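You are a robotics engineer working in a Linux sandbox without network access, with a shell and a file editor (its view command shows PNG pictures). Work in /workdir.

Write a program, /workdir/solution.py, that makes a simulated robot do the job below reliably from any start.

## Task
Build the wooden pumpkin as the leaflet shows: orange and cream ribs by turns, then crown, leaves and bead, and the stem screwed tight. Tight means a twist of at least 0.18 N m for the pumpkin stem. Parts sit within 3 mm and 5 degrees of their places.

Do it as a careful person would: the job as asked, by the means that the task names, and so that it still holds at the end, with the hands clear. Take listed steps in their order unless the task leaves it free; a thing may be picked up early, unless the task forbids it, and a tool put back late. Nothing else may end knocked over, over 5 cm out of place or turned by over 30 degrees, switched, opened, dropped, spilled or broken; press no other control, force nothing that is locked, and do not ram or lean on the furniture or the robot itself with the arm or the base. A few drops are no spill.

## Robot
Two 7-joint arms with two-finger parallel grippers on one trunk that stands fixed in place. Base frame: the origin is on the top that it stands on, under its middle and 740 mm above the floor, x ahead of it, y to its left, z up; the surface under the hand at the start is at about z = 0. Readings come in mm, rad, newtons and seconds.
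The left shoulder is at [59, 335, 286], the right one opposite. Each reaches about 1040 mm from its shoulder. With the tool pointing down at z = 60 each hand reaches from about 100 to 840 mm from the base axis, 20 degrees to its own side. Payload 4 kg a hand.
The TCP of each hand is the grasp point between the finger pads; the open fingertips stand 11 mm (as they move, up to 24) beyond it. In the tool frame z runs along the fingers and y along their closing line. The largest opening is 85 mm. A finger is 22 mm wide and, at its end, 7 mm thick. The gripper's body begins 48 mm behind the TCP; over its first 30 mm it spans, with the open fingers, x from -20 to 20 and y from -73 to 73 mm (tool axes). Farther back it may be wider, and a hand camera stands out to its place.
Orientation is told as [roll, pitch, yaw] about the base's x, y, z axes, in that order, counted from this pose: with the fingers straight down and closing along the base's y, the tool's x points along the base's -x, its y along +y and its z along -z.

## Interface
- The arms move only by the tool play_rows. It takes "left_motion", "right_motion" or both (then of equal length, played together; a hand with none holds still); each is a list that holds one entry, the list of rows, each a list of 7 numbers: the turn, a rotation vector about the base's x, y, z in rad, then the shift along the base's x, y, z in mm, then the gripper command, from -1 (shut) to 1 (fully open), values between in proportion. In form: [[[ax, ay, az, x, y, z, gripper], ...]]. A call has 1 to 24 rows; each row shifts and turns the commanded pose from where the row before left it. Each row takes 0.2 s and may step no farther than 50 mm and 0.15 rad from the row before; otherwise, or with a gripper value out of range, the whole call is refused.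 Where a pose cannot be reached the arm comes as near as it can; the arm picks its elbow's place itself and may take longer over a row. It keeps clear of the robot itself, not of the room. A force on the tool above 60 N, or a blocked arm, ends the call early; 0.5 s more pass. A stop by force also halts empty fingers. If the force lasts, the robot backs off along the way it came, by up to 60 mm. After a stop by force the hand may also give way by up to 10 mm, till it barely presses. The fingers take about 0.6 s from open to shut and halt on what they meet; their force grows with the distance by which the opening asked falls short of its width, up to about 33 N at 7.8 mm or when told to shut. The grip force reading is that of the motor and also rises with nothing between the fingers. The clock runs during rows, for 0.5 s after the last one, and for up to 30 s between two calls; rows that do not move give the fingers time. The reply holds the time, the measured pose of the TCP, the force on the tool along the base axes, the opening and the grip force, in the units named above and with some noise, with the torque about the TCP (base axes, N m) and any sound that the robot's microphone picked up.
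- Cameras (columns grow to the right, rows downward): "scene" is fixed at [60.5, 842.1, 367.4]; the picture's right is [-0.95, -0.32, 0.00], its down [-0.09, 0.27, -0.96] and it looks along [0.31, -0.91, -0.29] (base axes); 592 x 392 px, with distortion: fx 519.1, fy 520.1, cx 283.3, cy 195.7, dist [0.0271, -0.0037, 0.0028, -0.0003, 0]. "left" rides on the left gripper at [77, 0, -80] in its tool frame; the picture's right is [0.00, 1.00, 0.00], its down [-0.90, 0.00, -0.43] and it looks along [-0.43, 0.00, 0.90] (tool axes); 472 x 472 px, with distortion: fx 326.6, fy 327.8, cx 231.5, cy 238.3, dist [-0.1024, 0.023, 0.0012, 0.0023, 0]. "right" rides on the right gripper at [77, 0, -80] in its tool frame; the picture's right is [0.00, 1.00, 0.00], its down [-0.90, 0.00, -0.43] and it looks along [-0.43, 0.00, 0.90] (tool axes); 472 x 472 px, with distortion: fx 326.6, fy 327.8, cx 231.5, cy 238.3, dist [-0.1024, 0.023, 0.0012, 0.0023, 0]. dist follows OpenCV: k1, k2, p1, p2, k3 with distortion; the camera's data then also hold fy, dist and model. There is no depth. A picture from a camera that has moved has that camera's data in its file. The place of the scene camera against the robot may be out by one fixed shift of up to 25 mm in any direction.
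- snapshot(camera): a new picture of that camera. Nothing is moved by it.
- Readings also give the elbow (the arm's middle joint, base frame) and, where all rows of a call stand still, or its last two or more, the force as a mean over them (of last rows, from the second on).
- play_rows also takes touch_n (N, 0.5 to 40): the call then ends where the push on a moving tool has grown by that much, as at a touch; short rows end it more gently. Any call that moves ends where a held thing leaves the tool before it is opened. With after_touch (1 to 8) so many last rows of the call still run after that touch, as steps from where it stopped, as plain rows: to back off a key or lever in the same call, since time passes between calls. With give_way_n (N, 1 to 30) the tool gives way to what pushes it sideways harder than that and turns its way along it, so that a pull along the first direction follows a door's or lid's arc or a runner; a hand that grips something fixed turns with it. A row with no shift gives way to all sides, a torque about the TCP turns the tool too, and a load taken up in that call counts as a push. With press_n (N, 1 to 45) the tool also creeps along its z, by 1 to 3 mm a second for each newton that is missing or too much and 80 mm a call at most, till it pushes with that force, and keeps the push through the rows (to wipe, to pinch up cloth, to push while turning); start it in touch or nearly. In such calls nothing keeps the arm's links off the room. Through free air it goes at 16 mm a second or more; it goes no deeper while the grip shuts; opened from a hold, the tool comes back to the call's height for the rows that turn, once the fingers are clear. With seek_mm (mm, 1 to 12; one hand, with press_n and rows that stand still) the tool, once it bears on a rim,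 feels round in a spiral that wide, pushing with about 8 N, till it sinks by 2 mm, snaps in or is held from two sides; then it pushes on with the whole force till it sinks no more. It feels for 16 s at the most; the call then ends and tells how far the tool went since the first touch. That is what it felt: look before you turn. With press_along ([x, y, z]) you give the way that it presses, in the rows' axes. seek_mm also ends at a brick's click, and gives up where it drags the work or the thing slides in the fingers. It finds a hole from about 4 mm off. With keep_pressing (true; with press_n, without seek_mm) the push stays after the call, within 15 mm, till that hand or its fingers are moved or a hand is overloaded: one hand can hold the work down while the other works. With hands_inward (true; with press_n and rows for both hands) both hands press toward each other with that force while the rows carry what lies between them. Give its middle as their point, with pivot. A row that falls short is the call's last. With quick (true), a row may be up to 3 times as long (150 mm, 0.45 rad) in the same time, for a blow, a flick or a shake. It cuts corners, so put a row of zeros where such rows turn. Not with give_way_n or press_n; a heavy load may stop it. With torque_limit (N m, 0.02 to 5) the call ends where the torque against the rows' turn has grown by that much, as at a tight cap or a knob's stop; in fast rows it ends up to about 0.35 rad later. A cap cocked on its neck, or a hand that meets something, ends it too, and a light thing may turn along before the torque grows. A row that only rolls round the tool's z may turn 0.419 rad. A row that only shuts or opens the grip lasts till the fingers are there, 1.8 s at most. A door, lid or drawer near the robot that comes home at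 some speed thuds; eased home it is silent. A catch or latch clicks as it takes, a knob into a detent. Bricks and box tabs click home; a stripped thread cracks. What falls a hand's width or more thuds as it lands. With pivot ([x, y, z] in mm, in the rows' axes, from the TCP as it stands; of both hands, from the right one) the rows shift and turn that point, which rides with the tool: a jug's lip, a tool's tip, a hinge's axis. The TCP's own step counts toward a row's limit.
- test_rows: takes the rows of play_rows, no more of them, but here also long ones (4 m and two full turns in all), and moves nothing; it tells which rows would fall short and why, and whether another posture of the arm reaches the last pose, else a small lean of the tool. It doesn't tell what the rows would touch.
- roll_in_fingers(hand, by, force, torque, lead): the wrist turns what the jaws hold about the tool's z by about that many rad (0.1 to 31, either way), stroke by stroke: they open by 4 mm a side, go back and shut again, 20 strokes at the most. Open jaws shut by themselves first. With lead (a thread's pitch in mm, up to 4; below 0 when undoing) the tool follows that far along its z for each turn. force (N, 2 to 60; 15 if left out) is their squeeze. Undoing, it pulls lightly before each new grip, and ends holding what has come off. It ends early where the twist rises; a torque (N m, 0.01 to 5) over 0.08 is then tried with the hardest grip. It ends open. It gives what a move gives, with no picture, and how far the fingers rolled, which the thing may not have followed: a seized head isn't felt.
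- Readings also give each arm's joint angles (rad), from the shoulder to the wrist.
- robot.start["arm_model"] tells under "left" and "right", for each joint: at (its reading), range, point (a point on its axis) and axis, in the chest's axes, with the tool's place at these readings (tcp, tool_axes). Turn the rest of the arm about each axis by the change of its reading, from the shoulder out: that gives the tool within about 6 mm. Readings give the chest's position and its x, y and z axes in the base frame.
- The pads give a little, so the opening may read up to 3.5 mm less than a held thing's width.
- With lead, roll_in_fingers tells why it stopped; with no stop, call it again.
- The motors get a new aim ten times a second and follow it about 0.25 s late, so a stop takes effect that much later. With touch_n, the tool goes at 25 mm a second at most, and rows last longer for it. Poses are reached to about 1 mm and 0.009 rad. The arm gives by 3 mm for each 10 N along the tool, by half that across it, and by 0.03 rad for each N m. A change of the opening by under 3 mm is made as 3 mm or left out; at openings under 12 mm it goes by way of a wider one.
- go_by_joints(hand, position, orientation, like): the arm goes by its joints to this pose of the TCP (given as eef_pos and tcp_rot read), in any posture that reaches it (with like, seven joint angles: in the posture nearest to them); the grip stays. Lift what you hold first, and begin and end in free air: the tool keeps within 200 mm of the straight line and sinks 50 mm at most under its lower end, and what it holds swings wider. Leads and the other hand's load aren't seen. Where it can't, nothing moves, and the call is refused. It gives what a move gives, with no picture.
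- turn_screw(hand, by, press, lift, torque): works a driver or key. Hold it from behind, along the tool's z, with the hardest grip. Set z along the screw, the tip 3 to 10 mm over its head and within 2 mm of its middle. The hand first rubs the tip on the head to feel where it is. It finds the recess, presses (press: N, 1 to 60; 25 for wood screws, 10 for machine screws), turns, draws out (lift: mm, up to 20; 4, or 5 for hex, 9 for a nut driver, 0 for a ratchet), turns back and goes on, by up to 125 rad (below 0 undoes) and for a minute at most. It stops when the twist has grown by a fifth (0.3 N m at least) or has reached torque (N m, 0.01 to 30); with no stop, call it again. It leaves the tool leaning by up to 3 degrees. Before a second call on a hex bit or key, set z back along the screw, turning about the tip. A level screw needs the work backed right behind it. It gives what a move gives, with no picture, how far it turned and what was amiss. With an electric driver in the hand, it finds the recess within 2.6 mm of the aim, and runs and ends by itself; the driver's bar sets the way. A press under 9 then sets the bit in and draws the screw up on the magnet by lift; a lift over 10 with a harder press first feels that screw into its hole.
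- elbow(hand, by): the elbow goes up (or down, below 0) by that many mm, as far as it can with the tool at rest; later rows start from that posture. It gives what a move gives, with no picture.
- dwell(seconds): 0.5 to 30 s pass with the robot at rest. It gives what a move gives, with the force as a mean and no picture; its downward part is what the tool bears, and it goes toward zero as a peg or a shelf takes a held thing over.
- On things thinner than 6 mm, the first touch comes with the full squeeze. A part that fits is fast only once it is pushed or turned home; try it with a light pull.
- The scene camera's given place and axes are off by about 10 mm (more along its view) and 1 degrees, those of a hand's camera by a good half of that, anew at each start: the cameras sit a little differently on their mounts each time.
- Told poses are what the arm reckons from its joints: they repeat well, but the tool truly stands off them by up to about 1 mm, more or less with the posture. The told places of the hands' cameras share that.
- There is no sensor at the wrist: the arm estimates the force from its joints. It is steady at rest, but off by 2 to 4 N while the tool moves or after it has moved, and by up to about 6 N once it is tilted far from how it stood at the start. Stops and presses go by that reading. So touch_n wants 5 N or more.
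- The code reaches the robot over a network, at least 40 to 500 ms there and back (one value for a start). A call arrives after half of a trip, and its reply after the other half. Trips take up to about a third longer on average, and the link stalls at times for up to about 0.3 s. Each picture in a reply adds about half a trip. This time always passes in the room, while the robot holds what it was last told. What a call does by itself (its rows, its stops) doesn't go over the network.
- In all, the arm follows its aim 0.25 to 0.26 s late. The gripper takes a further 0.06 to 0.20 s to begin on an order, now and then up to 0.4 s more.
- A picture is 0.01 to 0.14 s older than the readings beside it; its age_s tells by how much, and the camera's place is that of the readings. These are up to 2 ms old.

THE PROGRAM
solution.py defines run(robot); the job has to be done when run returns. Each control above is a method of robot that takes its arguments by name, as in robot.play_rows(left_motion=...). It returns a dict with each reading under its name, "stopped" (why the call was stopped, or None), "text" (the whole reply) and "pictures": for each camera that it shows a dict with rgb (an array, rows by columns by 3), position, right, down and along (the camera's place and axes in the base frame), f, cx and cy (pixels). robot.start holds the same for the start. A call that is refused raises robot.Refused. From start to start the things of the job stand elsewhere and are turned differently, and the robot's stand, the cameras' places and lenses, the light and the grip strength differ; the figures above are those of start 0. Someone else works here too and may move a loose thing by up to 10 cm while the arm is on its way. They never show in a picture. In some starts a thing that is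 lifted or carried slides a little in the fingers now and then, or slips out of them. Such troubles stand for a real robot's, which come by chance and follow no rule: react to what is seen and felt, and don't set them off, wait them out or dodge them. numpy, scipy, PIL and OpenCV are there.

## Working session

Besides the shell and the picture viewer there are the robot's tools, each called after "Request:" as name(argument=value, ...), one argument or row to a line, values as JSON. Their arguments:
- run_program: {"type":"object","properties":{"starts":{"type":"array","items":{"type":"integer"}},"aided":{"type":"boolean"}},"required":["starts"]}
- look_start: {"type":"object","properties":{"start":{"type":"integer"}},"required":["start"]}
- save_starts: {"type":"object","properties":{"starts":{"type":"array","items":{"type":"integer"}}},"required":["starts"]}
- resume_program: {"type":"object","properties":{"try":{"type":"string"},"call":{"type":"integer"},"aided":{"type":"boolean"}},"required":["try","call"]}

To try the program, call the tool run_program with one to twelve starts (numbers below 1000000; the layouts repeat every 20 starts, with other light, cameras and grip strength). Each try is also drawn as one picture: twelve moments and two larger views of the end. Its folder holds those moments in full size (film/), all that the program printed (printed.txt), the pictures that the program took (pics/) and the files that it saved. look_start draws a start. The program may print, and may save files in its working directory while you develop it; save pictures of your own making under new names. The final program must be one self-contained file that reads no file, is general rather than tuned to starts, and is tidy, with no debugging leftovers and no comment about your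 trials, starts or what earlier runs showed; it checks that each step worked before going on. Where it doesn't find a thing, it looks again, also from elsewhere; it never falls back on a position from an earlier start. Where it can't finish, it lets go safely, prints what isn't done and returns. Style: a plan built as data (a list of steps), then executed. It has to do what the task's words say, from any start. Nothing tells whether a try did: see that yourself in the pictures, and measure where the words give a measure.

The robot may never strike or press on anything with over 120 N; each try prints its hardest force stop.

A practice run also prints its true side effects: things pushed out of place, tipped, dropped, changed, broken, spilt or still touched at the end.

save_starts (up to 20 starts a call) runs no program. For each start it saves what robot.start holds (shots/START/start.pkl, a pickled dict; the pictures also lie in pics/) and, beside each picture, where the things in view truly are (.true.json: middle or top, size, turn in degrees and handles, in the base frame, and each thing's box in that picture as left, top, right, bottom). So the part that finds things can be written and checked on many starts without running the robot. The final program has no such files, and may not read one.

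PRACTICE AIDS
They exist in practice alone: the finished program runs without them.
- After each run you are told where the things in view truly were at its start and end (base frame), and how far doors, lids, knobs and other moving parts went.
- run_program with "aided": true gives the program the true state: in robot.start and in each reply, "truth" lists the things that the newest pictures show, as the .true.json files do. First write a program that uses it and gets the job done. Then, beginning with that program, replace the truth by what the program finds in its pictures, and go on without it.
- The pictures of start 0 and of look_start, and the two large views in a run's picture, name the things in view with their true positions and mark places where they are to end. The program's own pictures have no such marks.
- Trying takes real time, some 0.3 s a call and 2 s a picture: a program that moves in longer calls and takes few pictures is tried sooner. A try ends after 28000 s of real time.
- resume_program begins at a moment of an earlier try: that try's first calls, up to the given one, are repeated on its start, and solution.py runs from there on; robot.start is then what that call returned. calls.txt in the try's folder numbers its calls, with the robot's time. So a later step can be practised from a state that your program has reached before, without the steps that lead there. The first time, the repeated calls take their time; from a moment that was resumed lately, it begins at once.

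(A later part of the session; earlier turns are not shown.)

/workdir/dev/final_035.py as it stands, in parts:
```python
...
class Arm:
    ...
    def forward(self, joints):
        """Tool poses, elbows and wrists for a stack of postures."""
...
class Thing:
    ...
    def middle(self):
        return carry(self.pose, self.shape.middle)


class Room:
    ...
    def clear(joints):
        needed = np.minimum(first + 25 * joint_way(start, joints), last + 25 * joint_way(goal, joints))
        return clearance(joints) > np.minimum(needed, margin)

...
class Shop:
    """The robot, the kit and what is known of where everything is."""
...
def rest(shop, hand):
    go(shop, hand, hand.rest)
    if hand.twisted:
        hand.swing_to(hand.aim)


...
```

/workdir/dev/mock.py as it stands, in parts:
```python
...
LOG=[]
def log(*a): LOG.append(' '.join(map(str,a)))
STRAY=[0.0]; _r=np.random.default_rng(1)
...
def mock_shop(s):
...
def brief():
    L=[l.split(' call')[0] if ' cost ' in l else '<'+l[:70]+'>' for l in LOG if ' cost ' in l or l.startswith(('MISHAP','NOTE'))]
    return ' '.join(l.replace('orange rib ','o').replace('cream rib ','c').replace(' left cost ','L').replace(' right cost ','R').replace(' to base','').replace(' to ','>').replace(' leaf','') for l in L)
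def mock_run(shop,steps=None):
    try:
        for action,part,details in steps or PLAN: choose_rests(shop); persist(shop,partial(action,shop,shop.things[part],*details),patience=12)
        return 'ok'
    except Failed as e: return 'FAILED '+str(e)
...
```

Request:
run_program(
  starts=[272,273,274,275,276,277,278,279,280,281,282,283],
)

```text
start 272: the program ran to its end; ended at 1270 s after 678 calls; force stops 0; side effects: none; picture: runs/035_start272/film.png
truly, at the start (base frame, mm): pumpkin base middle [315.0, -209.0, 92.0], turned -56.0 degrees; orange rib middle [216.0, 82.0, 69.0], turned -90.0 degrees; orange rib middle [258.0, 82.0, 69.0], turned -90.0 degrees; orange rib middle [300.0, 82.0, 69.0], turned -90.0 degrees; orange rib middle [342.0, 82.0, 69.0], turned -90.0 degrees; orange rib middle [384.0, 82.0, 69.0], turned -90.0 degrees; cream rib middle [216.0, -383.0, 69.0], turned 90.0 degrees; cream rib middle [258.0, -383.0, 69.0], turned 90.0 degrees; cream rib middle [300.0, -383.0, 69.0], turned 90.0 degrees; cream rib middle [342.0, -383.0, 69.0], turned 90.0 degrees; cream rib middle [384.0, -383.0, 69.0], turned 90.0 degrees; crown disc middle [410.0, 218.0, 6.0], turned 104.0 degrees; small leaf middle [231.0, -676.0, 4.0], turned -66.0 degrees; wooden bead middle [423.0, -464.0, 7.0], turned 127.0 degrees; pumpkin stem middle [397.0, -707.0, 12.0], turned -124.0 degrees; leaflet middle [564.0, -93.0, 133.0], turned -85.0 degrees
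truly, at the end (base frame, mm): pumpkin base middle [349.0, -116.0, 92.0], turned -56.0 degrees; orange rib middle [347.0, -173.0, 79.0], turned -92.0 degrees; orange rib middle [403.0, -135.0, 79.0], turned -20.0 degrees; orange rib middle [384.0, -71.0, 79.0], turned 52.0 degrees; orange rib middle [317.0, -69.0, 79.0], turned 124.0 degrees; orange rib middle [294.0, -131.0, 79.0], turned -164.0 degrees; cream rib middle [314.0, -161.0, 79.0], turned -128.0 degrees; cream rib middle [404.0, -100.0, 79.0], turned 16.0 degrees; cream rib middle [381.0, -163.0, 79.0], turned -55.0 degrees; cream rib middle [351.0, -59.0, 79.0], turned 88.0 degrees; cream rib middle [296.0, -96.0, 79.0], turned 160.0 degrees; crown disc middle [349.0, -116.0, 140.0], turned 134.0 degrees; large leaf middle [372.0, -129.0, 150.0], turned -28.0 degrees; small leaf middle [347.0, -98.0, 158.0], turned 99.0 degrees; wooden bead middle [350.0, -116.0, 169.0], turned 123.0 degrees; pumpkin stem middle [349.0, -116.0, 198.0], turned -35.0 degrees

start 273: the program ran to its end; ended at 1074 s after 589 calls; force stops 0; side effects: none; picture: runs/035_start273/film.png
truly, at the start (base frame, mm): pumpkin base middle [333.0, 344.0, 92.0], turned -54.0 degrees; orange rib middle [216.0, 532.0, 69.0], turned -90.0 degrees; orange rib middle [258.0, 532.0, 69.0], turned -90.0 degrees; orange rib middle [300.0, 532.0, 69.0], turned -90.0 degrees; orange rib middle [342.0, 532.0, 69.0], turned -90.0 degrees; orange rib middle [384.0, 532.0, 69.0], turned -90.0 degrees; cream rib middle [216.0, 67.0, 69.0], turned 90.0 degrees; cream rib middle [258.0, 67.0, 69.0], turned 90.0 degrees; cream rib middle [300.0, 67.0, 69.0], turned 90.0 degrees; cream rib middle [342.0, 67.0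, 69.0], turned 90.0 degrees; cream rib middle [384.0, 67.0, 69.0], turned 90.0 degrees; crown disc middle [168.0, 713.0, 6.0], turned -146.0 degrees; large leaf middle [344.0, 667.0, 4.0], turned -123.0 degrees; small leaf middle [211.0, -125.0, 4.0], turned -99.0 degrees; wooden bead middle [279.0, -69.0, 7.0], turned 43.0 degrees; pumpkin stem middle [372.0, -192.0, 12.0], turned 152.0 degrees
truly, at the end (base frame, mm): pumpkin base middle [330.0, 346.0, 92.0], turned -59.0 degrees; orange rib middle [385.0, 360.0, 79.0], turned 13.0 degrees; orange rib middle [360.0, 298.0, 79.0], turned -59.0 degrees; orange rib middle [335.0, 403.0, 79.0], turned 85.0 degrees; orange rib middle [293.0, 304.0, 79.0], turned -131.0 degrees; orange rib middle [278.0, 369.0, 79.0], turned 157.0 degrees; cream rib middle [274.0, 334.0, 79.0], turned -167.0 degrees; cream rib middle [300.0, 395.0, 79.0], turned 121.0 degrees; cream rib middle [325.0, 290.0, 79.0], turned -95.0 degrees; cream rib middle [367.0, 389.0, 79.0], turned 49.0 degrees; cream rib middle [382.0, 324.0, 79.0], turned -23.0 degrees; crown disc middle [330.0, 347.0, 140.0], turned -116.0 degrees; large leaf middle [309.0, 331.0, 150.0], turned -142.0 degrees; small leaf middle [348.0, 344.0, 158.0], turned -10.0 degrees; wooden bead middle [330.0, 347.0, 169.0], turned 102.0 degrees; pumpkin stem middle [330.0, 346.0, 198.0], turned -171.0 degrees

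start 274: the program ran to its end; ended at 1181 s after 617 calls; force stops 0; side effects: none; picture: runs/035_start274/film.png
truly, at the start (base frame, mm): pumpkin base middle [236.0, 42.0, 92.0], turned -177.0 degrees; orange rib middle [216.0, 282.0, 69.0], turned -90.0 degrees; orange rib middle [258.0, 282.0, 69.0], turned -90.0 degrees; orange rib middle [300.0, 282.0, 69.0], turned -90.0 degrees; orange rib middle [342.0, 282.0, 69.0], turned -90.0 degrees; orange rib middle [384.0, 282.0, 69.0], turned -90.0 degrees; cream rib middle [216.0, -183.0, 69.0], turned 90.0 degrees; cream rib middle [258.0, -183.0, 69.0], turned 90.0 degrees; cream rib middle [300.0, -183.0, 69.0], turned 90.0 degrees; cream rib middle [342.0, -183.0, 69.0], turned 90.0 degrees; cream rib middle [384.0, -183.0, 69.0], turned 90.0 degrees; crown disc middle [317.0, 169.0, 6.0], turned -96.0 degrees; large leaf middle [338.0, 463.0, 4.0], turned 65.0 degrees; small leaf middle [198.0, -289.0, 4.0], turned 25.0 degrees; wooden bead middle [400.0, -327.0, 7.0], turned -114.0 degrees; pumpkin stem middle [232.0, -443.0, 12.0], turned 112.0 degrees
truly, at the end (base frame, mm): pumpkin base middle [236.0, 42.0, 92.0], turned -177.0 degrees; orange rib middle [280.0, 78.0, 79.0], turned 39.0 degrees; orange rib middle [283.0, 11.0, 79.0], turned -33.0 degrees; orange rib middle [179.0, 39.0, 79.0], turned -177.0 degrees; orange rib middle [221.0, -13.0, 79.0], turned -105.0 degrees; orange rib middle [215.0, 95.0, 79.0], turned 111.0 degrees; cream rib middle [250.0, 97.0, 79.0], turned 75.0 degrees; cream rib middle [292.0, 45.0, 79.0], turned 3.0 degrees; cream rib middle [256.0, -11.0, 79.0], turned -69.0 degrees; cream rib middle [192.0, 6.0, 79.0], turned -141.0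 degrees; cream rib middle [188.0, 73.0, 79.0], turned 147.0 degrees; crown disc middle [235.0, 42.0, 140.0], turned -71.0 degrees; large leaf middle [258.0, 54.0, 150.0], turned 29.0 degrees; small leaf middle [217.0, 49.0, 158.0], turned 159.0 degrees; wooden bead middle [235.0, 41.0, 169.0], turned -136.0 degrees; pumpkin stem middle [236.0, 42.0, 198.0], turned 169.0 degrees

start 275: the program ran to its end; ended at 1091 s after 625 calls; force stops 0; side effects: none; picture: runs/035_start275/film.png
truly, at the start (base frame, mm): pumpkin base middle [427.0, -320.0, 92.0], turned 30.0 degrees; orange rib middle [165.0, -142.0, 69.0], turned -45.0 degrees; orange rib middle [195.0, -113.0, 69.0], turned -45.0 degrees; orange rib middle [224.0, -83.0, 69.0], turned -45.0 degrees; orange rib middle [254.0, -53.0, 69.0], turned -45.0 degrees; orange rib middle [284.0, -24.0, 69.0], turned -45.0 degrees; cream rib middle [494.0, -471.0, 69.0], turned 135.0 degrees; cream rib middle [524.0, -442.0, 69.0], turned 135.0 degrees; cream rib middle [553.0, -412.0, 69.0], turned 135.0 degrees; cream rib middle [583.0, -382.0, 69.0], turned 135.0 degrees; cream rib middle [613.0, -352.0, 69.0], turned 135.0 degrees; crown disc middle [41.0, -110.0, 6.0], turned 63.0 degrees; small leaf middle [557.0, -623.0, 4.0], turned -121.0 degrees; wooden bead middle [612.0, -561.0, 7.0], turned 67.0 degrees; pumpkin stem middle [767.0, -584.0, 12.0], turned -118.0 degrees; leaflet middle [555.0, 49.0, 133.0], turned -35.0 degrees
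truly, at the end (base frame, mm): pumpkin base middle [427.0, -320.0, 92.0], turned 29.0 degrees; orange rib middle [377.0, -347.0, 79.0], turned -152.0 degrees; orange rib middle [451.0, -268.0, 79.0], turned 65.0 degrees; orange rib middle [438.0, -376.0, 79.0], turned -79.0 degrees; orange rib middle [484.0, -326.0, 79.0], turned -7.0 degrees; orange rib middle [385.0, -281.0, 79.0], turned 137.0 degrees; cream rib middle [371.0, -313.0, 79.0], turned 173.0 degrees; cream rib middle [403.0, -371.0, 79.0], turned -115.0 degrees; cream rib middle [469.0, -358.0, 79.0], turned -43.0 degrees; cream rib middle [477.0, -292.0, 79.0], turned 29.0 degrees; cream rib middle [416.0, -264.0, 79.0], turned 101.0 degrees; crown disc middle [427.0, -319.0, 140.0], turned -161.0 degrees; large leaf middle [402.0, -327.0, 150.0], turned -162.0 degrees; small leaf middle [443.0, -329.0, 158.0], turned -31.0 degrees; wooden bead middle [427.0, -319.0, 169.0], turned 90.0 degrees; pumpkin stem middle [427.0, -320.0, 198.0], turned 127.0 degrees

start 276: the program ran to its end; ended at 1168 s after 602 calls; force stops 0; side effects: none; picture: runs/035_start276/film.png
truly, at the start (base frame, mm): pumpkin base middle [254.0, 230.0, 92.0], turned 14.0 degrees; orange rib middle [216.0, 532.0, 69.0], turned -90.0 degrees; orange rib middle [258.0, 532.0, 69.0], turned -90.0 degrees; orange rib middle [300.0, 532.0, 69.0], turned -90.0 degrees; orange rib middle [342.0, 532.0, 69.0], turned -90.0 degrees; orange rib middle [384.0, 532.0, 69.0], turned -90.0 degrees; cream rib middle [216.0, 67.0, 69.0], turned 90.0 degrees; cream rib middle [258.0, 67.0, 69.0], turned 90.0 degrees; cream rib middle [300.0, 67.0, 69.0], turned 90.0 degrees; cream rib middle [342.0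, 67.0, 69.0], turned 90.0 degrees; cream rib middle [384.0, 67.0, 69.0], turned 90.0 degrees; crown disc middle [92.0, 677.0, 6.0], turned -180.0 degrees; large leaf middle [406.0, 710.0, 4.0], turned 14.0 degrees; small leaf middle [83.0, -178.0, 4.0], turned -8.0 degrees; wooden bead middle [238.0, -48.0, 7.0], turned 161.0 degrees; pumpkin stem middle [301.0, -248.0, 12.0], turned 52.0 degrees
truly, at the end (base frame, mm): pumpkin base middle [255.0, 231.0, 92.0], turned 7.0 degrees; orange rib middle [305.0, 203.0, 79.0], turned -29.0 degrees; orange rib middle [244.0, 175.0, 79.0], turned -101.0 degrees; orange rib middle [297.0, 269.0, 79.0], turned 43.0 degrees; orange rib middle [199.0, 223.0, 79.0], turned -173.0 degrees; orange rib middle [232.0, 282.0, 79.0], turned 115.0 degrees; cream rib middle [205.0, 258.0, 79.0], turned 151.0 degrees; cream rib middle [266.0, 286.0, 79.0], turned 79.0 degrees; cream rib middle [214.0, 192.0, 79.0], turned -137.0 degrees; cream rib middle [280.0, 179.0, 79.0], turned -65.0 degrees; cream rib middle [312.0, 237.0, 79.0], turned 7.0 degrees; crown disc middle [256.0, 230.0, 140.0], turned 120.0 degrees; large leaf middle [276.0, 213.0, 150.0], turned -40.0 degrees; small leaf middle [256.0, 248.0, 158.0], turned 90.0 degrees; wooden bead middle [256.0, 230.0, 169.0], turned 173.0 degrees; pumpkin stem middle [255.0, 230.0, 198.0], turned 170.0 degrees

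start 277: the program ran to its end; ended at 1265 s after 694 calls; force stops 0; side effects: none; picture: runs/035_start277/film.png
truly, at the start (base frame, mm): pumpkin base middle [400.0, 213.0, 92.0], turned 128.0 degrees; orange rib middle [494.0, 471.0, 69.0], turned -135.0 degrees; orange rib middle [524.0, 442.0, 69.0], turned -135.0 degrees; orange rib middle [553.0, 412.0, 69.0], turned -135.0 degrees; orange rib middle [583.0, 382.0, 69.0], turned -135.0 degrees; orange rib middle [613.0, 353.0, 69.0], turned -135.0 degrees; cream rib middle [165.0, 142.0, 69.0], turned 45.0 degrees; cream rib middle [195.0, 113.0, 69.0], turned 45.0 degrees; cream rib middle [224.0, 83.0, 69.0], turned 45.0 degrees; cream rib middle [254.0, 53.0, 69.0], turned 45.0 degrees; cream rib middle [284.0, 24.0, 69.0], turned 45.0 degrees; crown disc middle [377.0, 594.0, 6.0], turned 72.0 degrees; large leaf middle [660.0, 592.0, 4.0], turned -118.0 degrees; small leaf middle [55.0, 211.0, 4.0], turned 171.0 degrees; wooden bead middle [85.0, 69.0, 7.0], turned -90.0 degrees; leaflet middle [526.0, 13.0, 133.0], turned -136.0 degrees
truly, at the end (base frame, mm): pumpkin base middle [402.0, 216.0, 92.0], turned 122.0 degrees; orange rib middle [398.0, 159.0, 79.0], turned -94.0 degrees; orange rib middle [347.0, 202.0, 79.0], turned -166.0 degrees; orange rib middle [455.0, 194.0, 79.0], turned -22.0 degrees; orange rib middle [439.0, 259.0, 79.0], turned 51.0 degrees; orange rib middle [372.0, 264.0, 79.0], turned 122.0 degrees; cream rib middle [350.0, 237.0, 79.0], turned 158.0 degrees; cream rib middle [366.0, 172.0, 79.0], turned -130.0 degrees; cream rib middle [432.0, 167.0, 79.0], turned -58.0 degrees; cream rib middle [458.0, 229.0, 79.0], turned 14.0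 degrees; cream rib middle [406.0, 272.0, 79.0], turned 86.0 degrees; crown disc middle [402.0, 215.0, 140.0], turned 12.0 degrees; large leaf middle [396.0, 189.0, 150.0], turned -104.0 degrees; small leaf middle [419.0, 223.0, 158.0], turned 26.0 degrees; wooden bead middle [402.0, 215.0, 169.0], turned -126.0 degrees; pumpkin stem middle [402.0, 215.0, 198.0], turned 10.0 degrees

start 278: the program ran to its end; ended at 1269 s after 651 calls; force stops 0; side effects: none; picture: runs/035_start278/film.png
truly, at the start (base frame, mm): pumpkin base middle [372.0, 262.0, 92.0], turned 150.0 degrees; orange rib middle [494.0, 471.0, 69.0], turned -135.0 degrees; orange rib middle [524.0, 442.0, 69.0], turned -135.0 degrees; orange rib middle [553.0, 412.0, 69.0], turned -135.0 degrees; orange rib middle [583.0, 382.0, 69.0], turned -135.0 degrees; orange rib middle [613.0, 353.0, 69.0], turned -135.0 degrees; cream rib middle [165.0, 142.0, 69.0], turned 45.0 degrees; cream rib middle [195.0, 113.0, 69.0], turned 45.0 degrees; cream rib middle [224.0, 83.0, 69.0], turned 45.0 degrees; cream rib middle [254.0, 53.0, 69.0], turned 45.0 degrees; cream rib middle [284.0, 24.0, 69.0], turned 45.0 degrees; crown disc middle [458.0, 596.0, 6.0], turned -93.0 degrees; large leaf middle [724.0, 694.0, 4.0], turned 145.0 degrees; wooden bead middle [105.0, 35.0, 7.0], turned -35.0 degrees; pumpkin stem middle [148.0, -138.0, 12.0], turned 171.0 degrees; leaflet middle [558.0, -40.0, 133.0], turned -130.0 degrees
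truly, at the end (base frame, mm): pumpkin base middle [369.0, 324.0, 92.0], turned 137.0 degrees; orange rib middle [411.0, 285.0, 79.0], turned -43.0 degrees; orange rib middle [345.0, 272.0, 79.0], turned -115.0 degrees; orange rib middle [418.0, 352.0, 79.0], turned 29.0 degrees; orange rib middle [358.0, 379.0, 79.0], turned 101.0 degrees; orange rib middle [312.0, 331.0, 79.0], turned 173.0 degrees; cream rib middle [319.0, 296.0, 79.0], turned -151.0 degrees; cream rib middle [327.0, 362.0, 79.0], turned 137.0 degrees; cream rib middle [393.0, 375.0, 79.0], turned 65.0 degrees; cream rib middle [380.0, 268.0, 79.0], turned -79.0 degrees; cream rib middle [425.0, 317.0, 79.0], turned -7.0 degrees; crown disc middle [369.0, 324.0, 140.0], turned -137.0 degrees; large leaf middle [394.0, 333.0, 150.0], turned 19.0 degrees; small leaf middle [354.0, 334.0, 158.0], turned 149.0 degrees; wooden bead middle [369.0, 324.0, 169.0], turned 6.0 degrees; pumpkin stem middle [369.0, 324.0, 198.0], turned -114.0 degrees

start 279: the program ran to its end; ended at 1147 s after 627 calls; force stops 0; side effects: none; picture: runs/035_start279/film.png
truly, at the start (base frame, mm): pumpkin base middle [473.0, -16.0, 92.0], turned 165.0 degrees; orange rib middle [167.0, -134.0, 69.0], turned 0.0 degrees; orange rib middle [167.0, -92.0, 69.0], turned 0.0 degrees; orange rib middle [167.0, -50.0, 69.0], turned 0.0 degrees; orange rib middle [167.0, -8.0, 69.0], turned 0.0 degrees; orange rib middle [167.0, 34.0, 69.0], turned 0.0 degrees; cream rib middle [633.0, -134.0, 69.0], turned 180.0 degrees; cream rib middle [633.0, -92.0, 69.0], turned 180.0 degrees; cream rib middle [633.0, -50.0, 69.0], turned 180.0 degrees; cream rib middle [633.0, -8.0, 69.0], turned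 180.0 degrees; cream rib middle [633.0, 34.0, 69.0], turned 180.0 degrees; crown disc middle [-84.0, -207.0, 6.0], turned 64.0 degrees; large leaf middle [37.0, -114.0, 4.0], turned 91.0 degrees; small leaf middle [873.0, -139.0, 4.0], turned -162.0 degrees; wooden bead middle [789.0, -82.0, 7.0], turned 126.0 degrees; pumpkin stem middle [783.0, 41.0, 12.0], turned -65.0 degrees
truly, at the end (base frame, mm): pumpkin base middle [473.0, -12.0, 92.0], turned 160.0 degrees; orange rib middle [437.0, -57.0, 79.0], turned -128.0 degrees; orange rib middle [504.0, -59.0, 79.0], turned -57.0 degrees; orange rib middle [475.0, 46.0, 79.0], turned 88.0 degrees; orange rib middle [528.0, 4.0, 79.0], turned 16.0 degrees; cream rib middle [508.0, 33.0, 79.0], turned 51.0 degrees; cream rib middle [526.0, -31.0, 79.0], turned -20.0 degrees; cream rib middle [418.0, -27.0, 79.0], turned -165.0 degrees; cream rib middle [470.0, -69.0, 79.0], turned -93.0 degrees; cream rib middle [441.0, 36.0, 79.0], turned 124.0 degrees; crown disc middle [473.0, -11.0, 140.0], turned 26.0 degrees; small leaf middle [476.0, -30.0, 158.0], turned -80.0 degrees; wooden bead middle [473.0, -11.0, 169.0], turned -124.0 degrees; pumpkin stem middle [473.0, -12.0, 198.0], turned 90.0 degrees; leaflet middle [451.0, 258.0, 133.0], turned -4.0 degrees

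start 280: the program ran to its end; ended at 1044 s after 615 calls; force stops 0; side effects: none; picture: runs/035_start280/film.png
truly, at the start (base frame, mm): pumpkin base middle [251.0, -18.0, 92.0], turned 150.0 degrees; orange rib middle [300.0, 282.0, 69.0], turned -90.0 degrees; orange rib middle [342.0, 282.0, 69.0], turned -90.0 degrees; orange rib middle [384.0, 282.0, 69.0], turned -90.0 degrees; cream rib middle [216.0, -183.0, 69.0], turned 90.0 degrees; cream rib middle [258.0, -183.0, 69.0], turned 90.0 degrees; cream rib middle [300.0, -183.0, 69.0], turned 90.0 degrees; cream rib middle [342.0, -183.0, 69.0], turned 90.0 degrees; cream rib middle [384.0, -183.0, 69.0], turned 90.0 degrees; crown disc middle [521.0, 295.0, 6.0], turned -165.0 degrees; large leaf middle [394.0, 387.0, 4.0], turned -164.0 degrees; small leaf middle [345.0, -400.0, 4.0], turned -70.0 degrees; wooden bead middle [262.0, -276.0, 7.0], turned -12.0 degrees; pumpkin stem middle [400.0, -477.0, 12.0], turned -122.0 degrees; leaflet middle [625.0, -23.0, 133.0], turned -88.0 degrees
truly, at the end (base frame, mm): pumpkin base middle [249.0, -18.0, 92.0], turned 142.0 degrees; orange rib middle [192.0, -16.0, 79.0], turned 178.0 degrees; orange rib middle [296.0, 14.0, 79.0], turned 34.0 degrees; orange rib middle [230.0, -72.0, 79.0], turned -110.0 degrees; orange rib middle [294.0, -53.0, 79.0], turned -38.0 degrees; orange rib middle [233.0, 37.0, 79.0], turned 106.0 degrees; cream rib middle [202.0, -50.0, 79.0], turned -146.0 degrees; cream rib middle [264.0, -73.0, 79.0], turned -74.0 degrees; cream rib middle [205.0, 17.0, 79.0], turned 141.0 degrees; cream rib middle [306.0, -20.0, 79.0], turned -2.0 degrees; crown disc middle [249.0, -18.0, 140.0],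 turned 130.0 degrees; large leaf middle [224.0, -13.0, 150.0], turned 168.0 degrees; small leaf middle [258.0, -34.0, 158.0], turned -62.0 degrees; wooden bead middle [250.0, -18.0, 169.0], turned -15.0 degrees; pumpkin stem middle [249.0, -18.0, 198.0], turned -146.0 degrees

start 281: the program ran to its end; ended at 1109 s after 631 calls; force stops 0; side effects: none; picture: runs/035_start281/film.png
truly, at the start (base frame, mm): pumpkin base middle [180.0, 53.0, 92.0], turned -30.0 degrees; orange rib middle [216.0, 282.0, 69.0], turned -90.0 degrees; orange rib middle [258.0, 282.0, 69.0], turned -90.0 degrees; orange rib middle [300.0, 282.0, 69.0], turned -90.0 degrees; orange rib middle [342.0, 282.0, 69.0], turned -90.0 degrees; orange rib middle [384.0, 282.0, 69.0], turned -90.0 degrees; cream rib middle [216.0, -183.0, 69.0], turned 90.0 degrees; cream rib middle [258.0, -183.0, 69.0], turned 90.0 degrees; cream rib middle [300.0, -183.0, 69.0], turned 90.0 degrees; cream rib middle [342.0, -183.0, 69.0], turned 90.0 degrees; cream rib middle [384.0, -183.0, 69.0], turned 90.0 degrees; crown disc middle [102.0, 429.0, 6.0], turned 179.0 degrees; large leaf middle [350.0, 590.0, 4.0], turned 121.0 degrees; small leaf middle [214.0, -399.0, 4.0], turned -179.0 degrees; wooden bead middle [241.0, -295.0, 7.0], turned -46.0 degrees; pumpkin stem middle [396.0, -471.0, 12.0], turned 49.0 degrees
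truly, at the end (base frame, mm): pumpkin base middle [180.0, 52.0, 92.0], turned -37.0 degrees; orange rib middle [237.0, 51.0, 79.0], turned -1.0 degrees; orange rib middle [197.0, -2.0, 79.0], turned -73.0 degrees; orange rib middle [133.0, 20.0, 79.0], turned -145.0 degrees; orange rib middle [134.0, 87.0, 79.0], turned 143.0 degrees; orange rib middle [199.0, 106.0, 79.0], turned 71.0 degrees; cream rib middle [123.0, 53.0, 79.0], turned 180.0 degrees; cream rib middle [162.0, -2.0, 79.0], turned -109.0 degrees; cream rib middle [227.0, 85.0, 79.0], turned 35.0 degrees; cream rib middle [163.0, 107.0, 79.0], turned 107.0 degrees; cream rib middle [226.0, 19.0, 79.0], turned -37.0 degrees; crown disc middle [180.0, 52.0, 140.0], turned 129.0 degrees; large leaf middle [206.0, 47.0, 150.0], turned -13.0 degrees; small leaf middle [171.0, 68.0, 158.0], turned 120.0 degrees; wooden bead middle [181.0, 52.0, 169.0], turned -48.0 degrees; pumpkin stem middle [180.0, 52.0, 198.0], turned 165.0 degrees

start 282: the program ran to its end; ended at 1063 s after 643 calls; force stops 0; side effects: none; picture: runs/035_start282/film.png
truly, at the start (base frame, mm): pumpkin base middle [358.0, 114.0, 92.0], turned 7.0 degrees; orange rib middle [258.0, 283.0, 69.0], turned -90.0 degrees; orange rib middle [300.0, 283.0, 69.0], turned -90.0 degrees; orange rib middle [342.0, 283.0, 69.0], turned -90.0 degrees; orange rib middle [384.0, 283.0, 69.0], turned -90.0 degrees; cream rib middle [216.0, -183.0, 69.0], turned 90.0 degrees; cream rib middle [258.0, -183.0, 69.0], turned 90.0 degrees; cream rib middle [300.0, -183.0, 69.0], turned 90.0 degrees; cream rib middle [342.0, -183.0, 69.0], turned 90.0 degrees; cream rib middle [384.0, -183.0, 69.0], turned 90.0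 degrees; large leaf middle [386.0, 417.0, 4.0], turned -120.0 degrees; small leaf middle [224.0, -383.0, 4.0], turned 34.0 degrees; wooden bead middle [241.0, -305.0, 7.0], turned 165.0 degrees; pumpkin stem middle [407.0, -345.0, 12.0], turned 85.0 degrees; leaflet middle [623.0, -74.0, 133.0], turned -88.0 degrees
truly, at the end (base frame, mm): pumpkin base middle [357.0, 117.0, 92.0], turned 3.0 degrees; orange rib middle [312.0, 82.0, 79.0], turned -142.0 degrees; orange rib middle [372.0, 172.0, 79.0], turned 75.0 degrees; orange rib middle [414.0, 120.0, 79.0], turned 3.0 degrees; orange rib middle [377.0, 64.0, 79.0], turned -69.0 degrees; orange rib middle [310.0, 148.0, 79.0], turned 147.0 degrees; cream rib middle [402.0, 152.0, 79.0], turned 39.0 degrees; cream rib middle [337.0, 170.0, 79.0], turned 111.0 degrees; cream rib middle [405.0, 86.0, 79.0], turned -33.0 degrees; cream rib middle [342.0, 62.0, 79.0], turned -106.0 degrees; cream rib middle [300.0, 115.0, 79.0], turned -177.0 degrees; crown disc middle [357.0, 117.0, 140.0], turned -178.0 degrees; large leaf middle [334.0, 104.0, 150.0], turned -152.0 degrees; small leaf middle [375.0, 111.0, 158.0], turned -21.0 degrees; wooden bead middle [357.0, 118.0, 169.0], turned 129.0 degrees; pumpkin stem middle [357.0, 117.0, 198.0], turned -177.0 degrees

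start 283: the program ran to its end; ended at 1426 s after 684 calls; force stops 0; side effects: none; picture: runs/035_start283/film.png
truly, at the start (base frame, mm): pumpkin base middle [202.0, -50.0, 92.0], turned -49.0 degrees; orange rib middle [216.0, 182.0, 69.0], turned -90.0 degrees; orange rib middle [258.0, 182.0, 69.0], turned -90.0 degrees; orange rib middle [300.0, 182.0, 69.0], turned -90.0 degrees; orange rib middle [342.0, 182.0, 69.0], turned -90.0 degrees; orange rib middle [384.0, 182.0, 69.0], turned -90.0 degrees; cream rib middle [216.0, -283.0, 69.0], turned 90.0 degrees; cream rib middle [258.0, -283.0, 69.0], turned 90.0 degrees; cream rib middle [300.0, -283.0, 69.0], turned 90.0 degrees; cream rib middle [342.0, -283.0, 69.0], turned 90.0 degrees; cream rib middle [384.0, -283.0, 69.0], turned 90.0 degrees; crown disc middle [107.0, 114.0, 6.0], turned -72.0 degrees; large leaf middle [226.0, 398.0, 4.0], turned 144.0 degrees; small leaf middle [120.0, -552.0, 4.0], turned 29.0 degrees; wooden bead middle [306.0, -422.0, 7.0], turned -71.0 degrees; pumpkin stem middle [283.0, -555.0, 12.0], turned 156.0 degrees
truly, at the end (base frame, mm): pumpkin base middle [205.0, -52.0, 92.0], turned -54.0 degrees; orange rib middle [150.0, -35.0, 79.0], turned 163.0 degrees; orange rib middle [258.0, -33.0, 79.0], turned 19.0 degrees; orange rib middle [171.0, -98.0, 79.0], turned -126.0 degrees; orange rib middle [238.0, -97.0, 79.0], turned -53.0 degrees; orange rib middle [204.0, 5.0, 79.0], turned 91.0 degrees; cream rib middle [205.0, -108.0, 79.0], turned -90.0 degrees; cream rib middle [151.0, -70.0, 79.0], turned -161.0 degrees; cream rib middle [171.0, -6.0, 79.0], turned 127.0 degrees; cream rib middle [238.0, -5.0, 79.0], turned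 54.0 degrees; cream rib middle [259.0, -69.0, 79.0], turned -17.0 degrees; crown disc middle [204.0, -51.0, 140.0], turned -102.0 degrees; large leaf middle [231.0, -47.0, 150.0], turned 8.0 degrees; small leaf middle [190.0, -39.0, 158.0], turned 139.0 degrees; wooden bead middle [205.0, -51.0, 169.0], turned -86.0 degrees; pumpkin stem middle [205.0, -52.0, 198.0], turned 160.0 degrees
```

```bash
cd /workdir; for r in runs/035_*; do echo $r printed=$(wc -c < $r/printed.txt) slips=$(grep -c "left the tool" $r/calls.txt) thud=$(grep -ci "thud" $r/calls.txt); done; ls runs/035_start279 runs/035_start279/film; head -5 runs/035_start279/calls.txt; cat /tmp/m9c.txt | cut -c1-420
```

```text
runs/035_start272 printed=0 slips=0 thud=0
runs/035_start273 printed=0 slips=0 thud=0
runs/035_start274 printed=0 slips=0 thud=0
runs/035_start275 printed=0 slips=0 thud=0
runs/035_start276 printed=0 slips=0 thud=0
runs/035_start277 printed=0 slips=0 thud=0
runs/035_start278 printed=0 slips=0 thud=0
runs/035_start279 printed=0 slips=0 thud=0
runs/035_start280 printed=0 slips=0 thud=0
runs/035_start281 printed=0 slips=0 thud=0
runs/035_start282 printed=0 slips=0 thud=0
runs/035_start283 printed=0 slips=0 thud=0
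runs/035_start279:
calls.txt
film
film.png
pics
printed.txt
solution.py

runs/035_start279/film:
00_0s.png
01_38s.png
02_87s.png
03_140s.png
04_204s.png
05_285s.png
06_360s.png
07_504s.png
08_690s.png
09_859s.png
10_1005s.png
11_1147s.png
1 1.6 s play_rows
2 3.7 s go_by_joints
3 4.9 s play_rows
4 9.6 s go_by_joints
5 10.8 s play_rows
2 0 base [-27. -44.] ok 30 s | <NOTE shift base right [ 0. 42.  0.] call 0>
2 1 base [-57.  -7.] ok 18 s | <NOTE shift base left [40.57 10.87  0.  ] call 0> <NOTE shift base left [40.57 10.87  0.  ] call 0>
2 2 base [-85.  31.] ok 22 s | 
2 3 base [-30.  45.] ok 20 s | <NOTE shift base left [42.  0.  0.] call 0>
2 4 stem [ 31. -75.] ok 15 s | <NOTE shift base right [42.  0.  0.] call 0>
2 5 bead [13. 90.] ok 175 s | <NOTE drag small right press 9.19 [ 0. 70.  0.] call 0>
2 6 bead [-76.  64.] ok 420 s | <MISHAP NoWay('the right hand has no clear way') call 0> <MISHAP NoWay('the right hand has no clear way') call 0> <NOTE drag large left press 5.97 [-35.   -60.62   0.  ] call 0>
2 7 base [-81. -41.] ok 49 s | <NOTE shift base right [ 40.57 -10.87   0.  ] call 0>
2 8 small leaf [-25. -55.] ok 13 s | 
2 9 stem [-73. -42.] ok 29 s | <NOTE shift base left [36.37 21.    0.  ] call 0>
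2 10 base [-29. -65.] ok 68 s | <NOTE drag small right press 9.46 [-24.75  24.75   0.  ] call 0> <NOTE drag small right press 10.07 [-9.06 33.81  0.  ] call 0> <NOTE drag small right press 6.83 [-52.5   90.93   0.  ] call 0>
2 11 base [-43.  42.] ok 23 s | 
2 12 base [-21.  71.] ok 31 s | 
2 13 base [-19. -68.] ok 13 s | 
2 14 base [-46.  25.] ok 14 s | 
2 15 large leaf [96. 28.] ok 26 s | 
2 16 small leaf [ -8. -67.] ok 15 s | 
2 17 stem [-14. -85.] ok 108 s | <NOTE drag bead right press 6.68 [ 35.   -60.62   0.  ] call 0> <NOTE drag bead left press 6.29 [  27.18 -101.42    0.  ] call 0> <NOTE drag stem right push 9.88 [90.93 52.5   0.  ] call 0>
2 18 bead [-38. -44.] ok 116 s | <NOTE drag bead left grasp 8.65 [ 49.5 -49.5   0. ] call 0>
2 19 base [-24.  87.] ok 47 s | <NOTE drag large left press 7.01 [-90.93 -52.5    0.  ] call 0> <NOTE drag stem left push 8.48 [18.12 67.61  0.  ] call 0>
3 0 base [-64. -25.] ok 34 s | <NOTE shift base right [21.   36.37  0.  ] call 0>
3 1 base [21. 64.] ok 19 s | 
3 2 large leaf [-56. -21.] ok 15 s | 
3 3 crown [-78.  45.] ok 15 s | 
3 4 large leaf [ 56. -41.] ok 14 s | <NOTE shift base right [42.  0.  0.] call 0>
3 5 base [-26. -67.] ok 88 s | <NOTE shift base left [10.87 40.57  0.  ] call 0> <NOTE drag small right press 6.91 [-27.18 101.42   0.  ] call 0>
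3 6 large leaf [ 63. -76.] ok 49 s | <NOTE drag bead left press 7.23 [17.5  30.31  0.  ] call 0>
3 7 small leaf [-38. -74.] ok 44 s | 
3 8 stem [-88. -28.] ok 24 s | 
3 9 bead [-32.  94.] ok 33 s | <NOTE shift base left [36.37 21.    0.  ] call 0>
3 10 base [ 81. -22.] ok 194 s | <NOTE drag small right press 9.69 [-24.75  24.75   0.  ] call 0> <NOTE drag small right press 8.37 [-17.5   30.31   0.  ] call 0> <NOTE drag small right press 6.84 [-74.25  74.25   0.  ] call 0>
3 11 base [-17. -54.] ok 28 s | <NOTE shift base left [42.  0.  0.] call 0>
3 12 base [-50.  60.] ok 53 s | 
3 13 base [-87.  20.] ok 19 s | 
3 14 crown [-67. -12.] ok 67 s | <NOTE drag crown left press 8.02 [101.42 -27.18   0.  ] call 0>
3 15 stem [ 49. -45.] ok 35 s | 
3 16 base [93. 33.] ok 10 s | 
3 17 base [26. 96.] ok 60 s | <NOTE drag bead right press 7.1 [-49.5  49.5   0. ] call 0>
3 18 base [  8. -97.] ok 57 s | <NOTE drag bead left press 6.59 [ 18.12 -67.61   0.  ] call 0>
3 19 small leaf [ 42. -49.] ok 53 s | <NOTE drag large left press 6.88 [-49.5 -49.5   0. ] call 0> <NOTE drag stem left push 7.7 [35.   60.62  0.  ] call 0>
4 0 large leaf [-49.  45.] ok 35 s | 
4 1 crown [-40.  35.] ok 16 s | 
4 2 stem [ 42. -46.] ok 15 s | 
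4 3 stem [ 59. -24.] ok 14 s | 
4 4 small leaf [-62.  19.] ok 26 s | <NOTE shift base right [42.  0.  0.] call 0> <NOTE drag small right press 10.23 [  -0. -105.    0.] call 0>
4 5 base [24. 81.] ok 57 s | <NOTE drag small right press 9.3 [-18.12  67.61   0.  ] call 0>
4 6 large leaf [-99.   7.] ok 213 s | <MISHAP NoWay('the right hand has no clear way') call 0> <MISHAP NoWay('the right hand has no clear way') call 0> <MISHAP NoWay('the right hand has no clear way') call 0> <NOTE drag large left press 6.51 [ -0. -70.   0.] call 0> <NOTE drag bead left press 5.42 [18.12 67.61  0.  ] call 0>
4 7 base [-4. 99.] ok 26 s | 
4 8 base [14. 59.] ok 11 s | 
```

View /workdir/runs/035_start279/film.png

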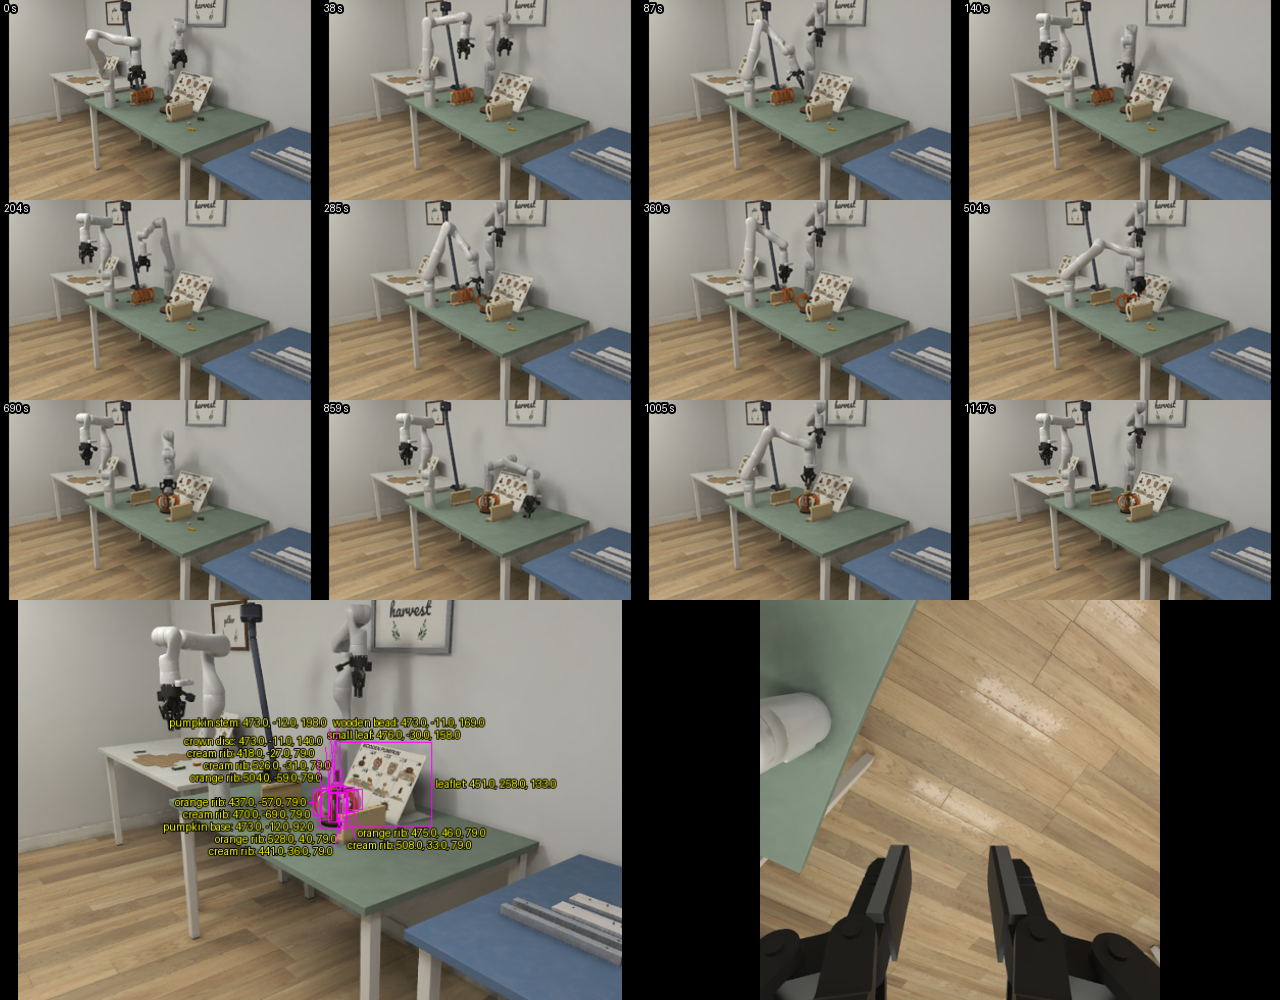

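```bash
cd /workdir; cat dev/upics.py; for r in runs/035_*; do echo $r $(ls $r/pics | grep -c png) $(ls $r/pics | tail -2 | tr '\n' ' '); done; awk '{print $4}' runs/035_start283/calls.txt | sort | uniq -c; sed -n 100,112p runs/035_start283/calls.txt
```

```text
# python dev/upics.py RUN out cols scale lo-hi|n ... : pictures of an unaided run by call number
import sys,glob,cv2,numpy as np,os
run,out,cols,sc=sys.argv[1],sys.argv[2],int(sys.argv[3]),float(sys.argv[4])
F={int(os.path.basename(f).split('_')[0]):f for f in glob.glob(f'/workdir/runs/{run}/pics/*.png')}
ns=[]
for a in sys.argv[5:]:
    if '-' in a: lo,hi=map(int,a.split('-')); ns+=sorted(n for n in F if lo<=n<=hi)
    else: ns.append(min(F,key=lambda n:abs(n-int(a))))
ims=[]
for n in ns:
    im=cv2.resize(cv2.imread(F[n]),None,fx=sc,fy=sc,interpolation=cv2.INTER_AREA if sc<1 else cv2.INTER_CUBIC); cv2.putText(im,os.path.basename(F[n])[:-4],(4,16),0,.55,(0,255,255),2); ims.append(im)
while len(ims)%cols: ims.append(ims[0]*0)
cv2.imwrite(out,np.vstack([np.hstack(ims[i:i+cols]) for i in range(0,len(ims),cols)])); print(ns)
runs/035_start272 119 728_right.json 728_right.png
runs/035_start273 105 637_left.json 637_left.png
runs/035_start274 110 666_left.json 666_left.png
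runs/035_start275 109 673_right.json 673_right.png
runs/035_start276 105 651_left.json 651_left.png
runs/035_start277 118 743_left.json 743_left.png
runs/035_start278 118 701_left.json 701_left.png
runs/035_start279 107 678_right.json 678_right.png
runs/035_start280 110 664_left.json 664_left.png
runs/035_start281 111 681_left.json 681_left.png
runs/035_start282 110 692_left.json 692_left.png
runs/035_start283 122 737_right.json 737_right.png
    119 dwell
      6 go_by_joints
    440 play_rows
    119 snapshot
100 301.2 s play_rows
101 303.9 s play_rows
102 305.2 s dwell
103 305.6 s snapshot
104 309.7 s play_rows
105 311.1 s dwell
106 311.4 s snapshot
107 317.1 s play_rows
108 318.4 s dwell
109 318.8 s snapshot
110 320.9 s play_rows
111 324.2 s play_rows
112 328.1 s play_rows
```

```bash
cd /workdir; cat > dev/ends.py <<'EOF'
# python dev/ends.py out back RUN... : the program's picture `back` from the end, for each run
import sys,glob,cv2,numpy as np,os
out,backs=sys.argv[1],list(map(int,sys.argv[2].split(','))); ims=[]
for run in sys.argv[3:]:
    F=sorted(glob.glob(f'{run}/pics/*.png'),key=lambda f:int(os.path.basename(f).split('_')[0]))
    for b in backs:
        im=cv2.imread(F[-b]); cv2.putText(im,run.split('start')[1]+' '+os.path.basename(F[-b])[:-4],(4,18),0,.6,(0,255,255),2); ims.append(im)
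while len(ims)%4: ims.append(ims[0]*0)
cv2.imwrite(out,np.vstack([np.hstack(ims[i:i+4]) for i in range(0,len(ims),4)]))
EOF
python dev/ends.py /tmp/ends.png 1,7,9,12 runs/035_start279 runs/035_start280
```

```text
(no output)
```

View /tmp/ends.png

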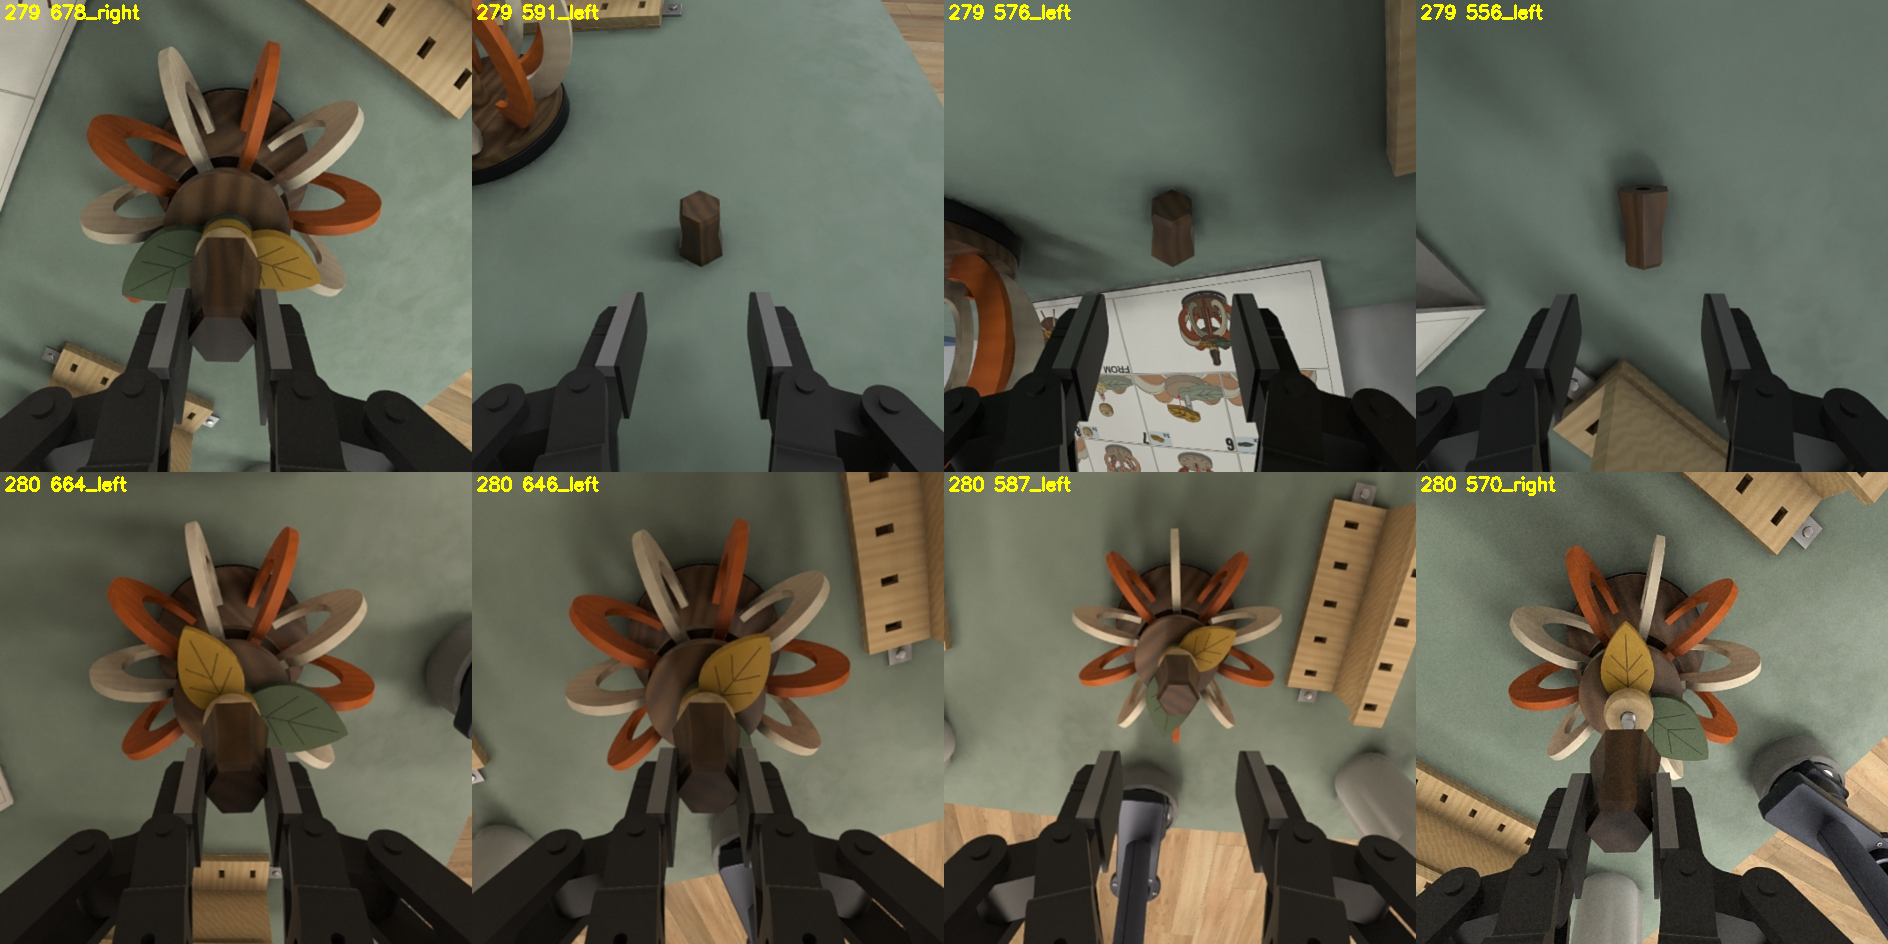

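```bash
cd /workdir; export OMP_NUM_THREADS=1; cat /tmp/m9c.txt | tail -12 | cut -c1-330; cat > dev/m10.py <<'EOF'
__name__='x'; exec(open('/workdir/dev/mock.py').read())
_sw=Shop.swap_rests
def sw(s): log('NOTE swap',round(time.time()-t0)); _sw(s)
Shop.swap_rests=sw
STRAY[0]=float(sys.argv[1])
for s in map(int,sys.argv[2:]):
    LOG.clear(); shop=mock_shop(s); t0=time.time()
    print({n:t.middle[:2].round() for n,t in shop.things.items() if 'rib' not in n},[(h.arm.forward(h.rest[None])[0][0][:2,3].round(),h.arm.forward(h.spare_rest[None])[0][0][:2,3].round()) for h in shop.hands])
    res=mock_run(shop); print(s,res,round(time.time()-t0),brief(),flush=True)
EOF
timeout 500 python dev/m10.py 0 6
```

```text
3 17 base [26. 96.] ok 60 s | <NOTE drag bead right press 7.1 [-49.5  49.5   0. ] call 0>
3 18 base [  8. -97.] ok 57 s | <NOTE drag bead left press 6.59 [ 18.12 -67.61   0.  ] call 0>
3 19 small leaf [ 42. -49.] ok 53 s | <NOTE drag large left press 6.88 [-49.5 -49.5   0. ] call 0> <NOTE drag stem left push 7.7 [35.   60.62  0.  ] call 0>
4 0 large leaf [-49.  45.] ok 35 s | 
4 1 crown [-40.  35.] ok 16 s | 
4 2 stem [ 42. -46.] ok 15 s | 
4 3 stem [ 59. -24.] ok 14 s | 
4 4 small leaf [-62.  19.] ok 26 s | <NOTE shift base right [42.  0.  0.] call 0> <NOTE drag small right press 10.23 [  -0. -105.    0.] call 0>
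4 5 base [24. 81.] ok 57 s | <NOTE drag small right press 9.3 [-18.12  67.61   0.  ] call 0>
4 6 large leaf [-99.   7.] ok 213 s | <MISHAP NoWay('the right hand has no clear way') call 0> <MISHAP NoWay('the right hand has no clear way') call 0> <MISHAP NoWay('the right hand has no clear way') call 0> <NOTE drag large left press 6.51 [ -0. -70.   0.] call 0> <NOTE drag bead left press 5.42 [18.12 67.61  0.  ] call 0>
4 7 base [-4. 99.] ok 26 s | 
4 8 base [14. 59.] ok 11 s | 
{'leaflet': array([401., 248.]), 'base': array([377., -98.]), 'crown': array([109., 168.]), 'bead': array([757.,  72.]), 'large leaf': array([   1., -114.]), 'small leaf': array([ 813., -240.]), 'stem': array([892., -31.]), 'orange rack': array([148., -50.]), 'cream rack': array([652., -50.])} [(array([380., 214.]), array([204.,  22.])), (array([ 195., -564.]), array([ 543., -459.]))]
6 ok 179 o1L0.6 o2L0.76 o3R0.93 o4R0.27 o5R0.29 c1R2.81 c2R2.47 c3R2.21 c4R2.19 c5R2.52 crownR0.79 largeR18.83 <MISHAP NoWay('the right hand has no clear way') call 0> <NOTE swap 70> largeR18.84>[ 500. -300.    0.] <MISHAP NoWay('the right hand has no clear way') call 0> <NOTE swap 133> <NOTE swap 135> <NOTE swap 137> <NOTE drag large left press 6.38 [-35.   -60.62   0.  ] call 0> largeL0.85 smallR6.88 <NOTE swap 148> <NOTE swap 153> <NOTE drag bead left press 6.31 [30.31 17.5   0.  ] call 0> beadL6.06 stemR12.51>[ 500. -300.    0.] stemR0.28
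```

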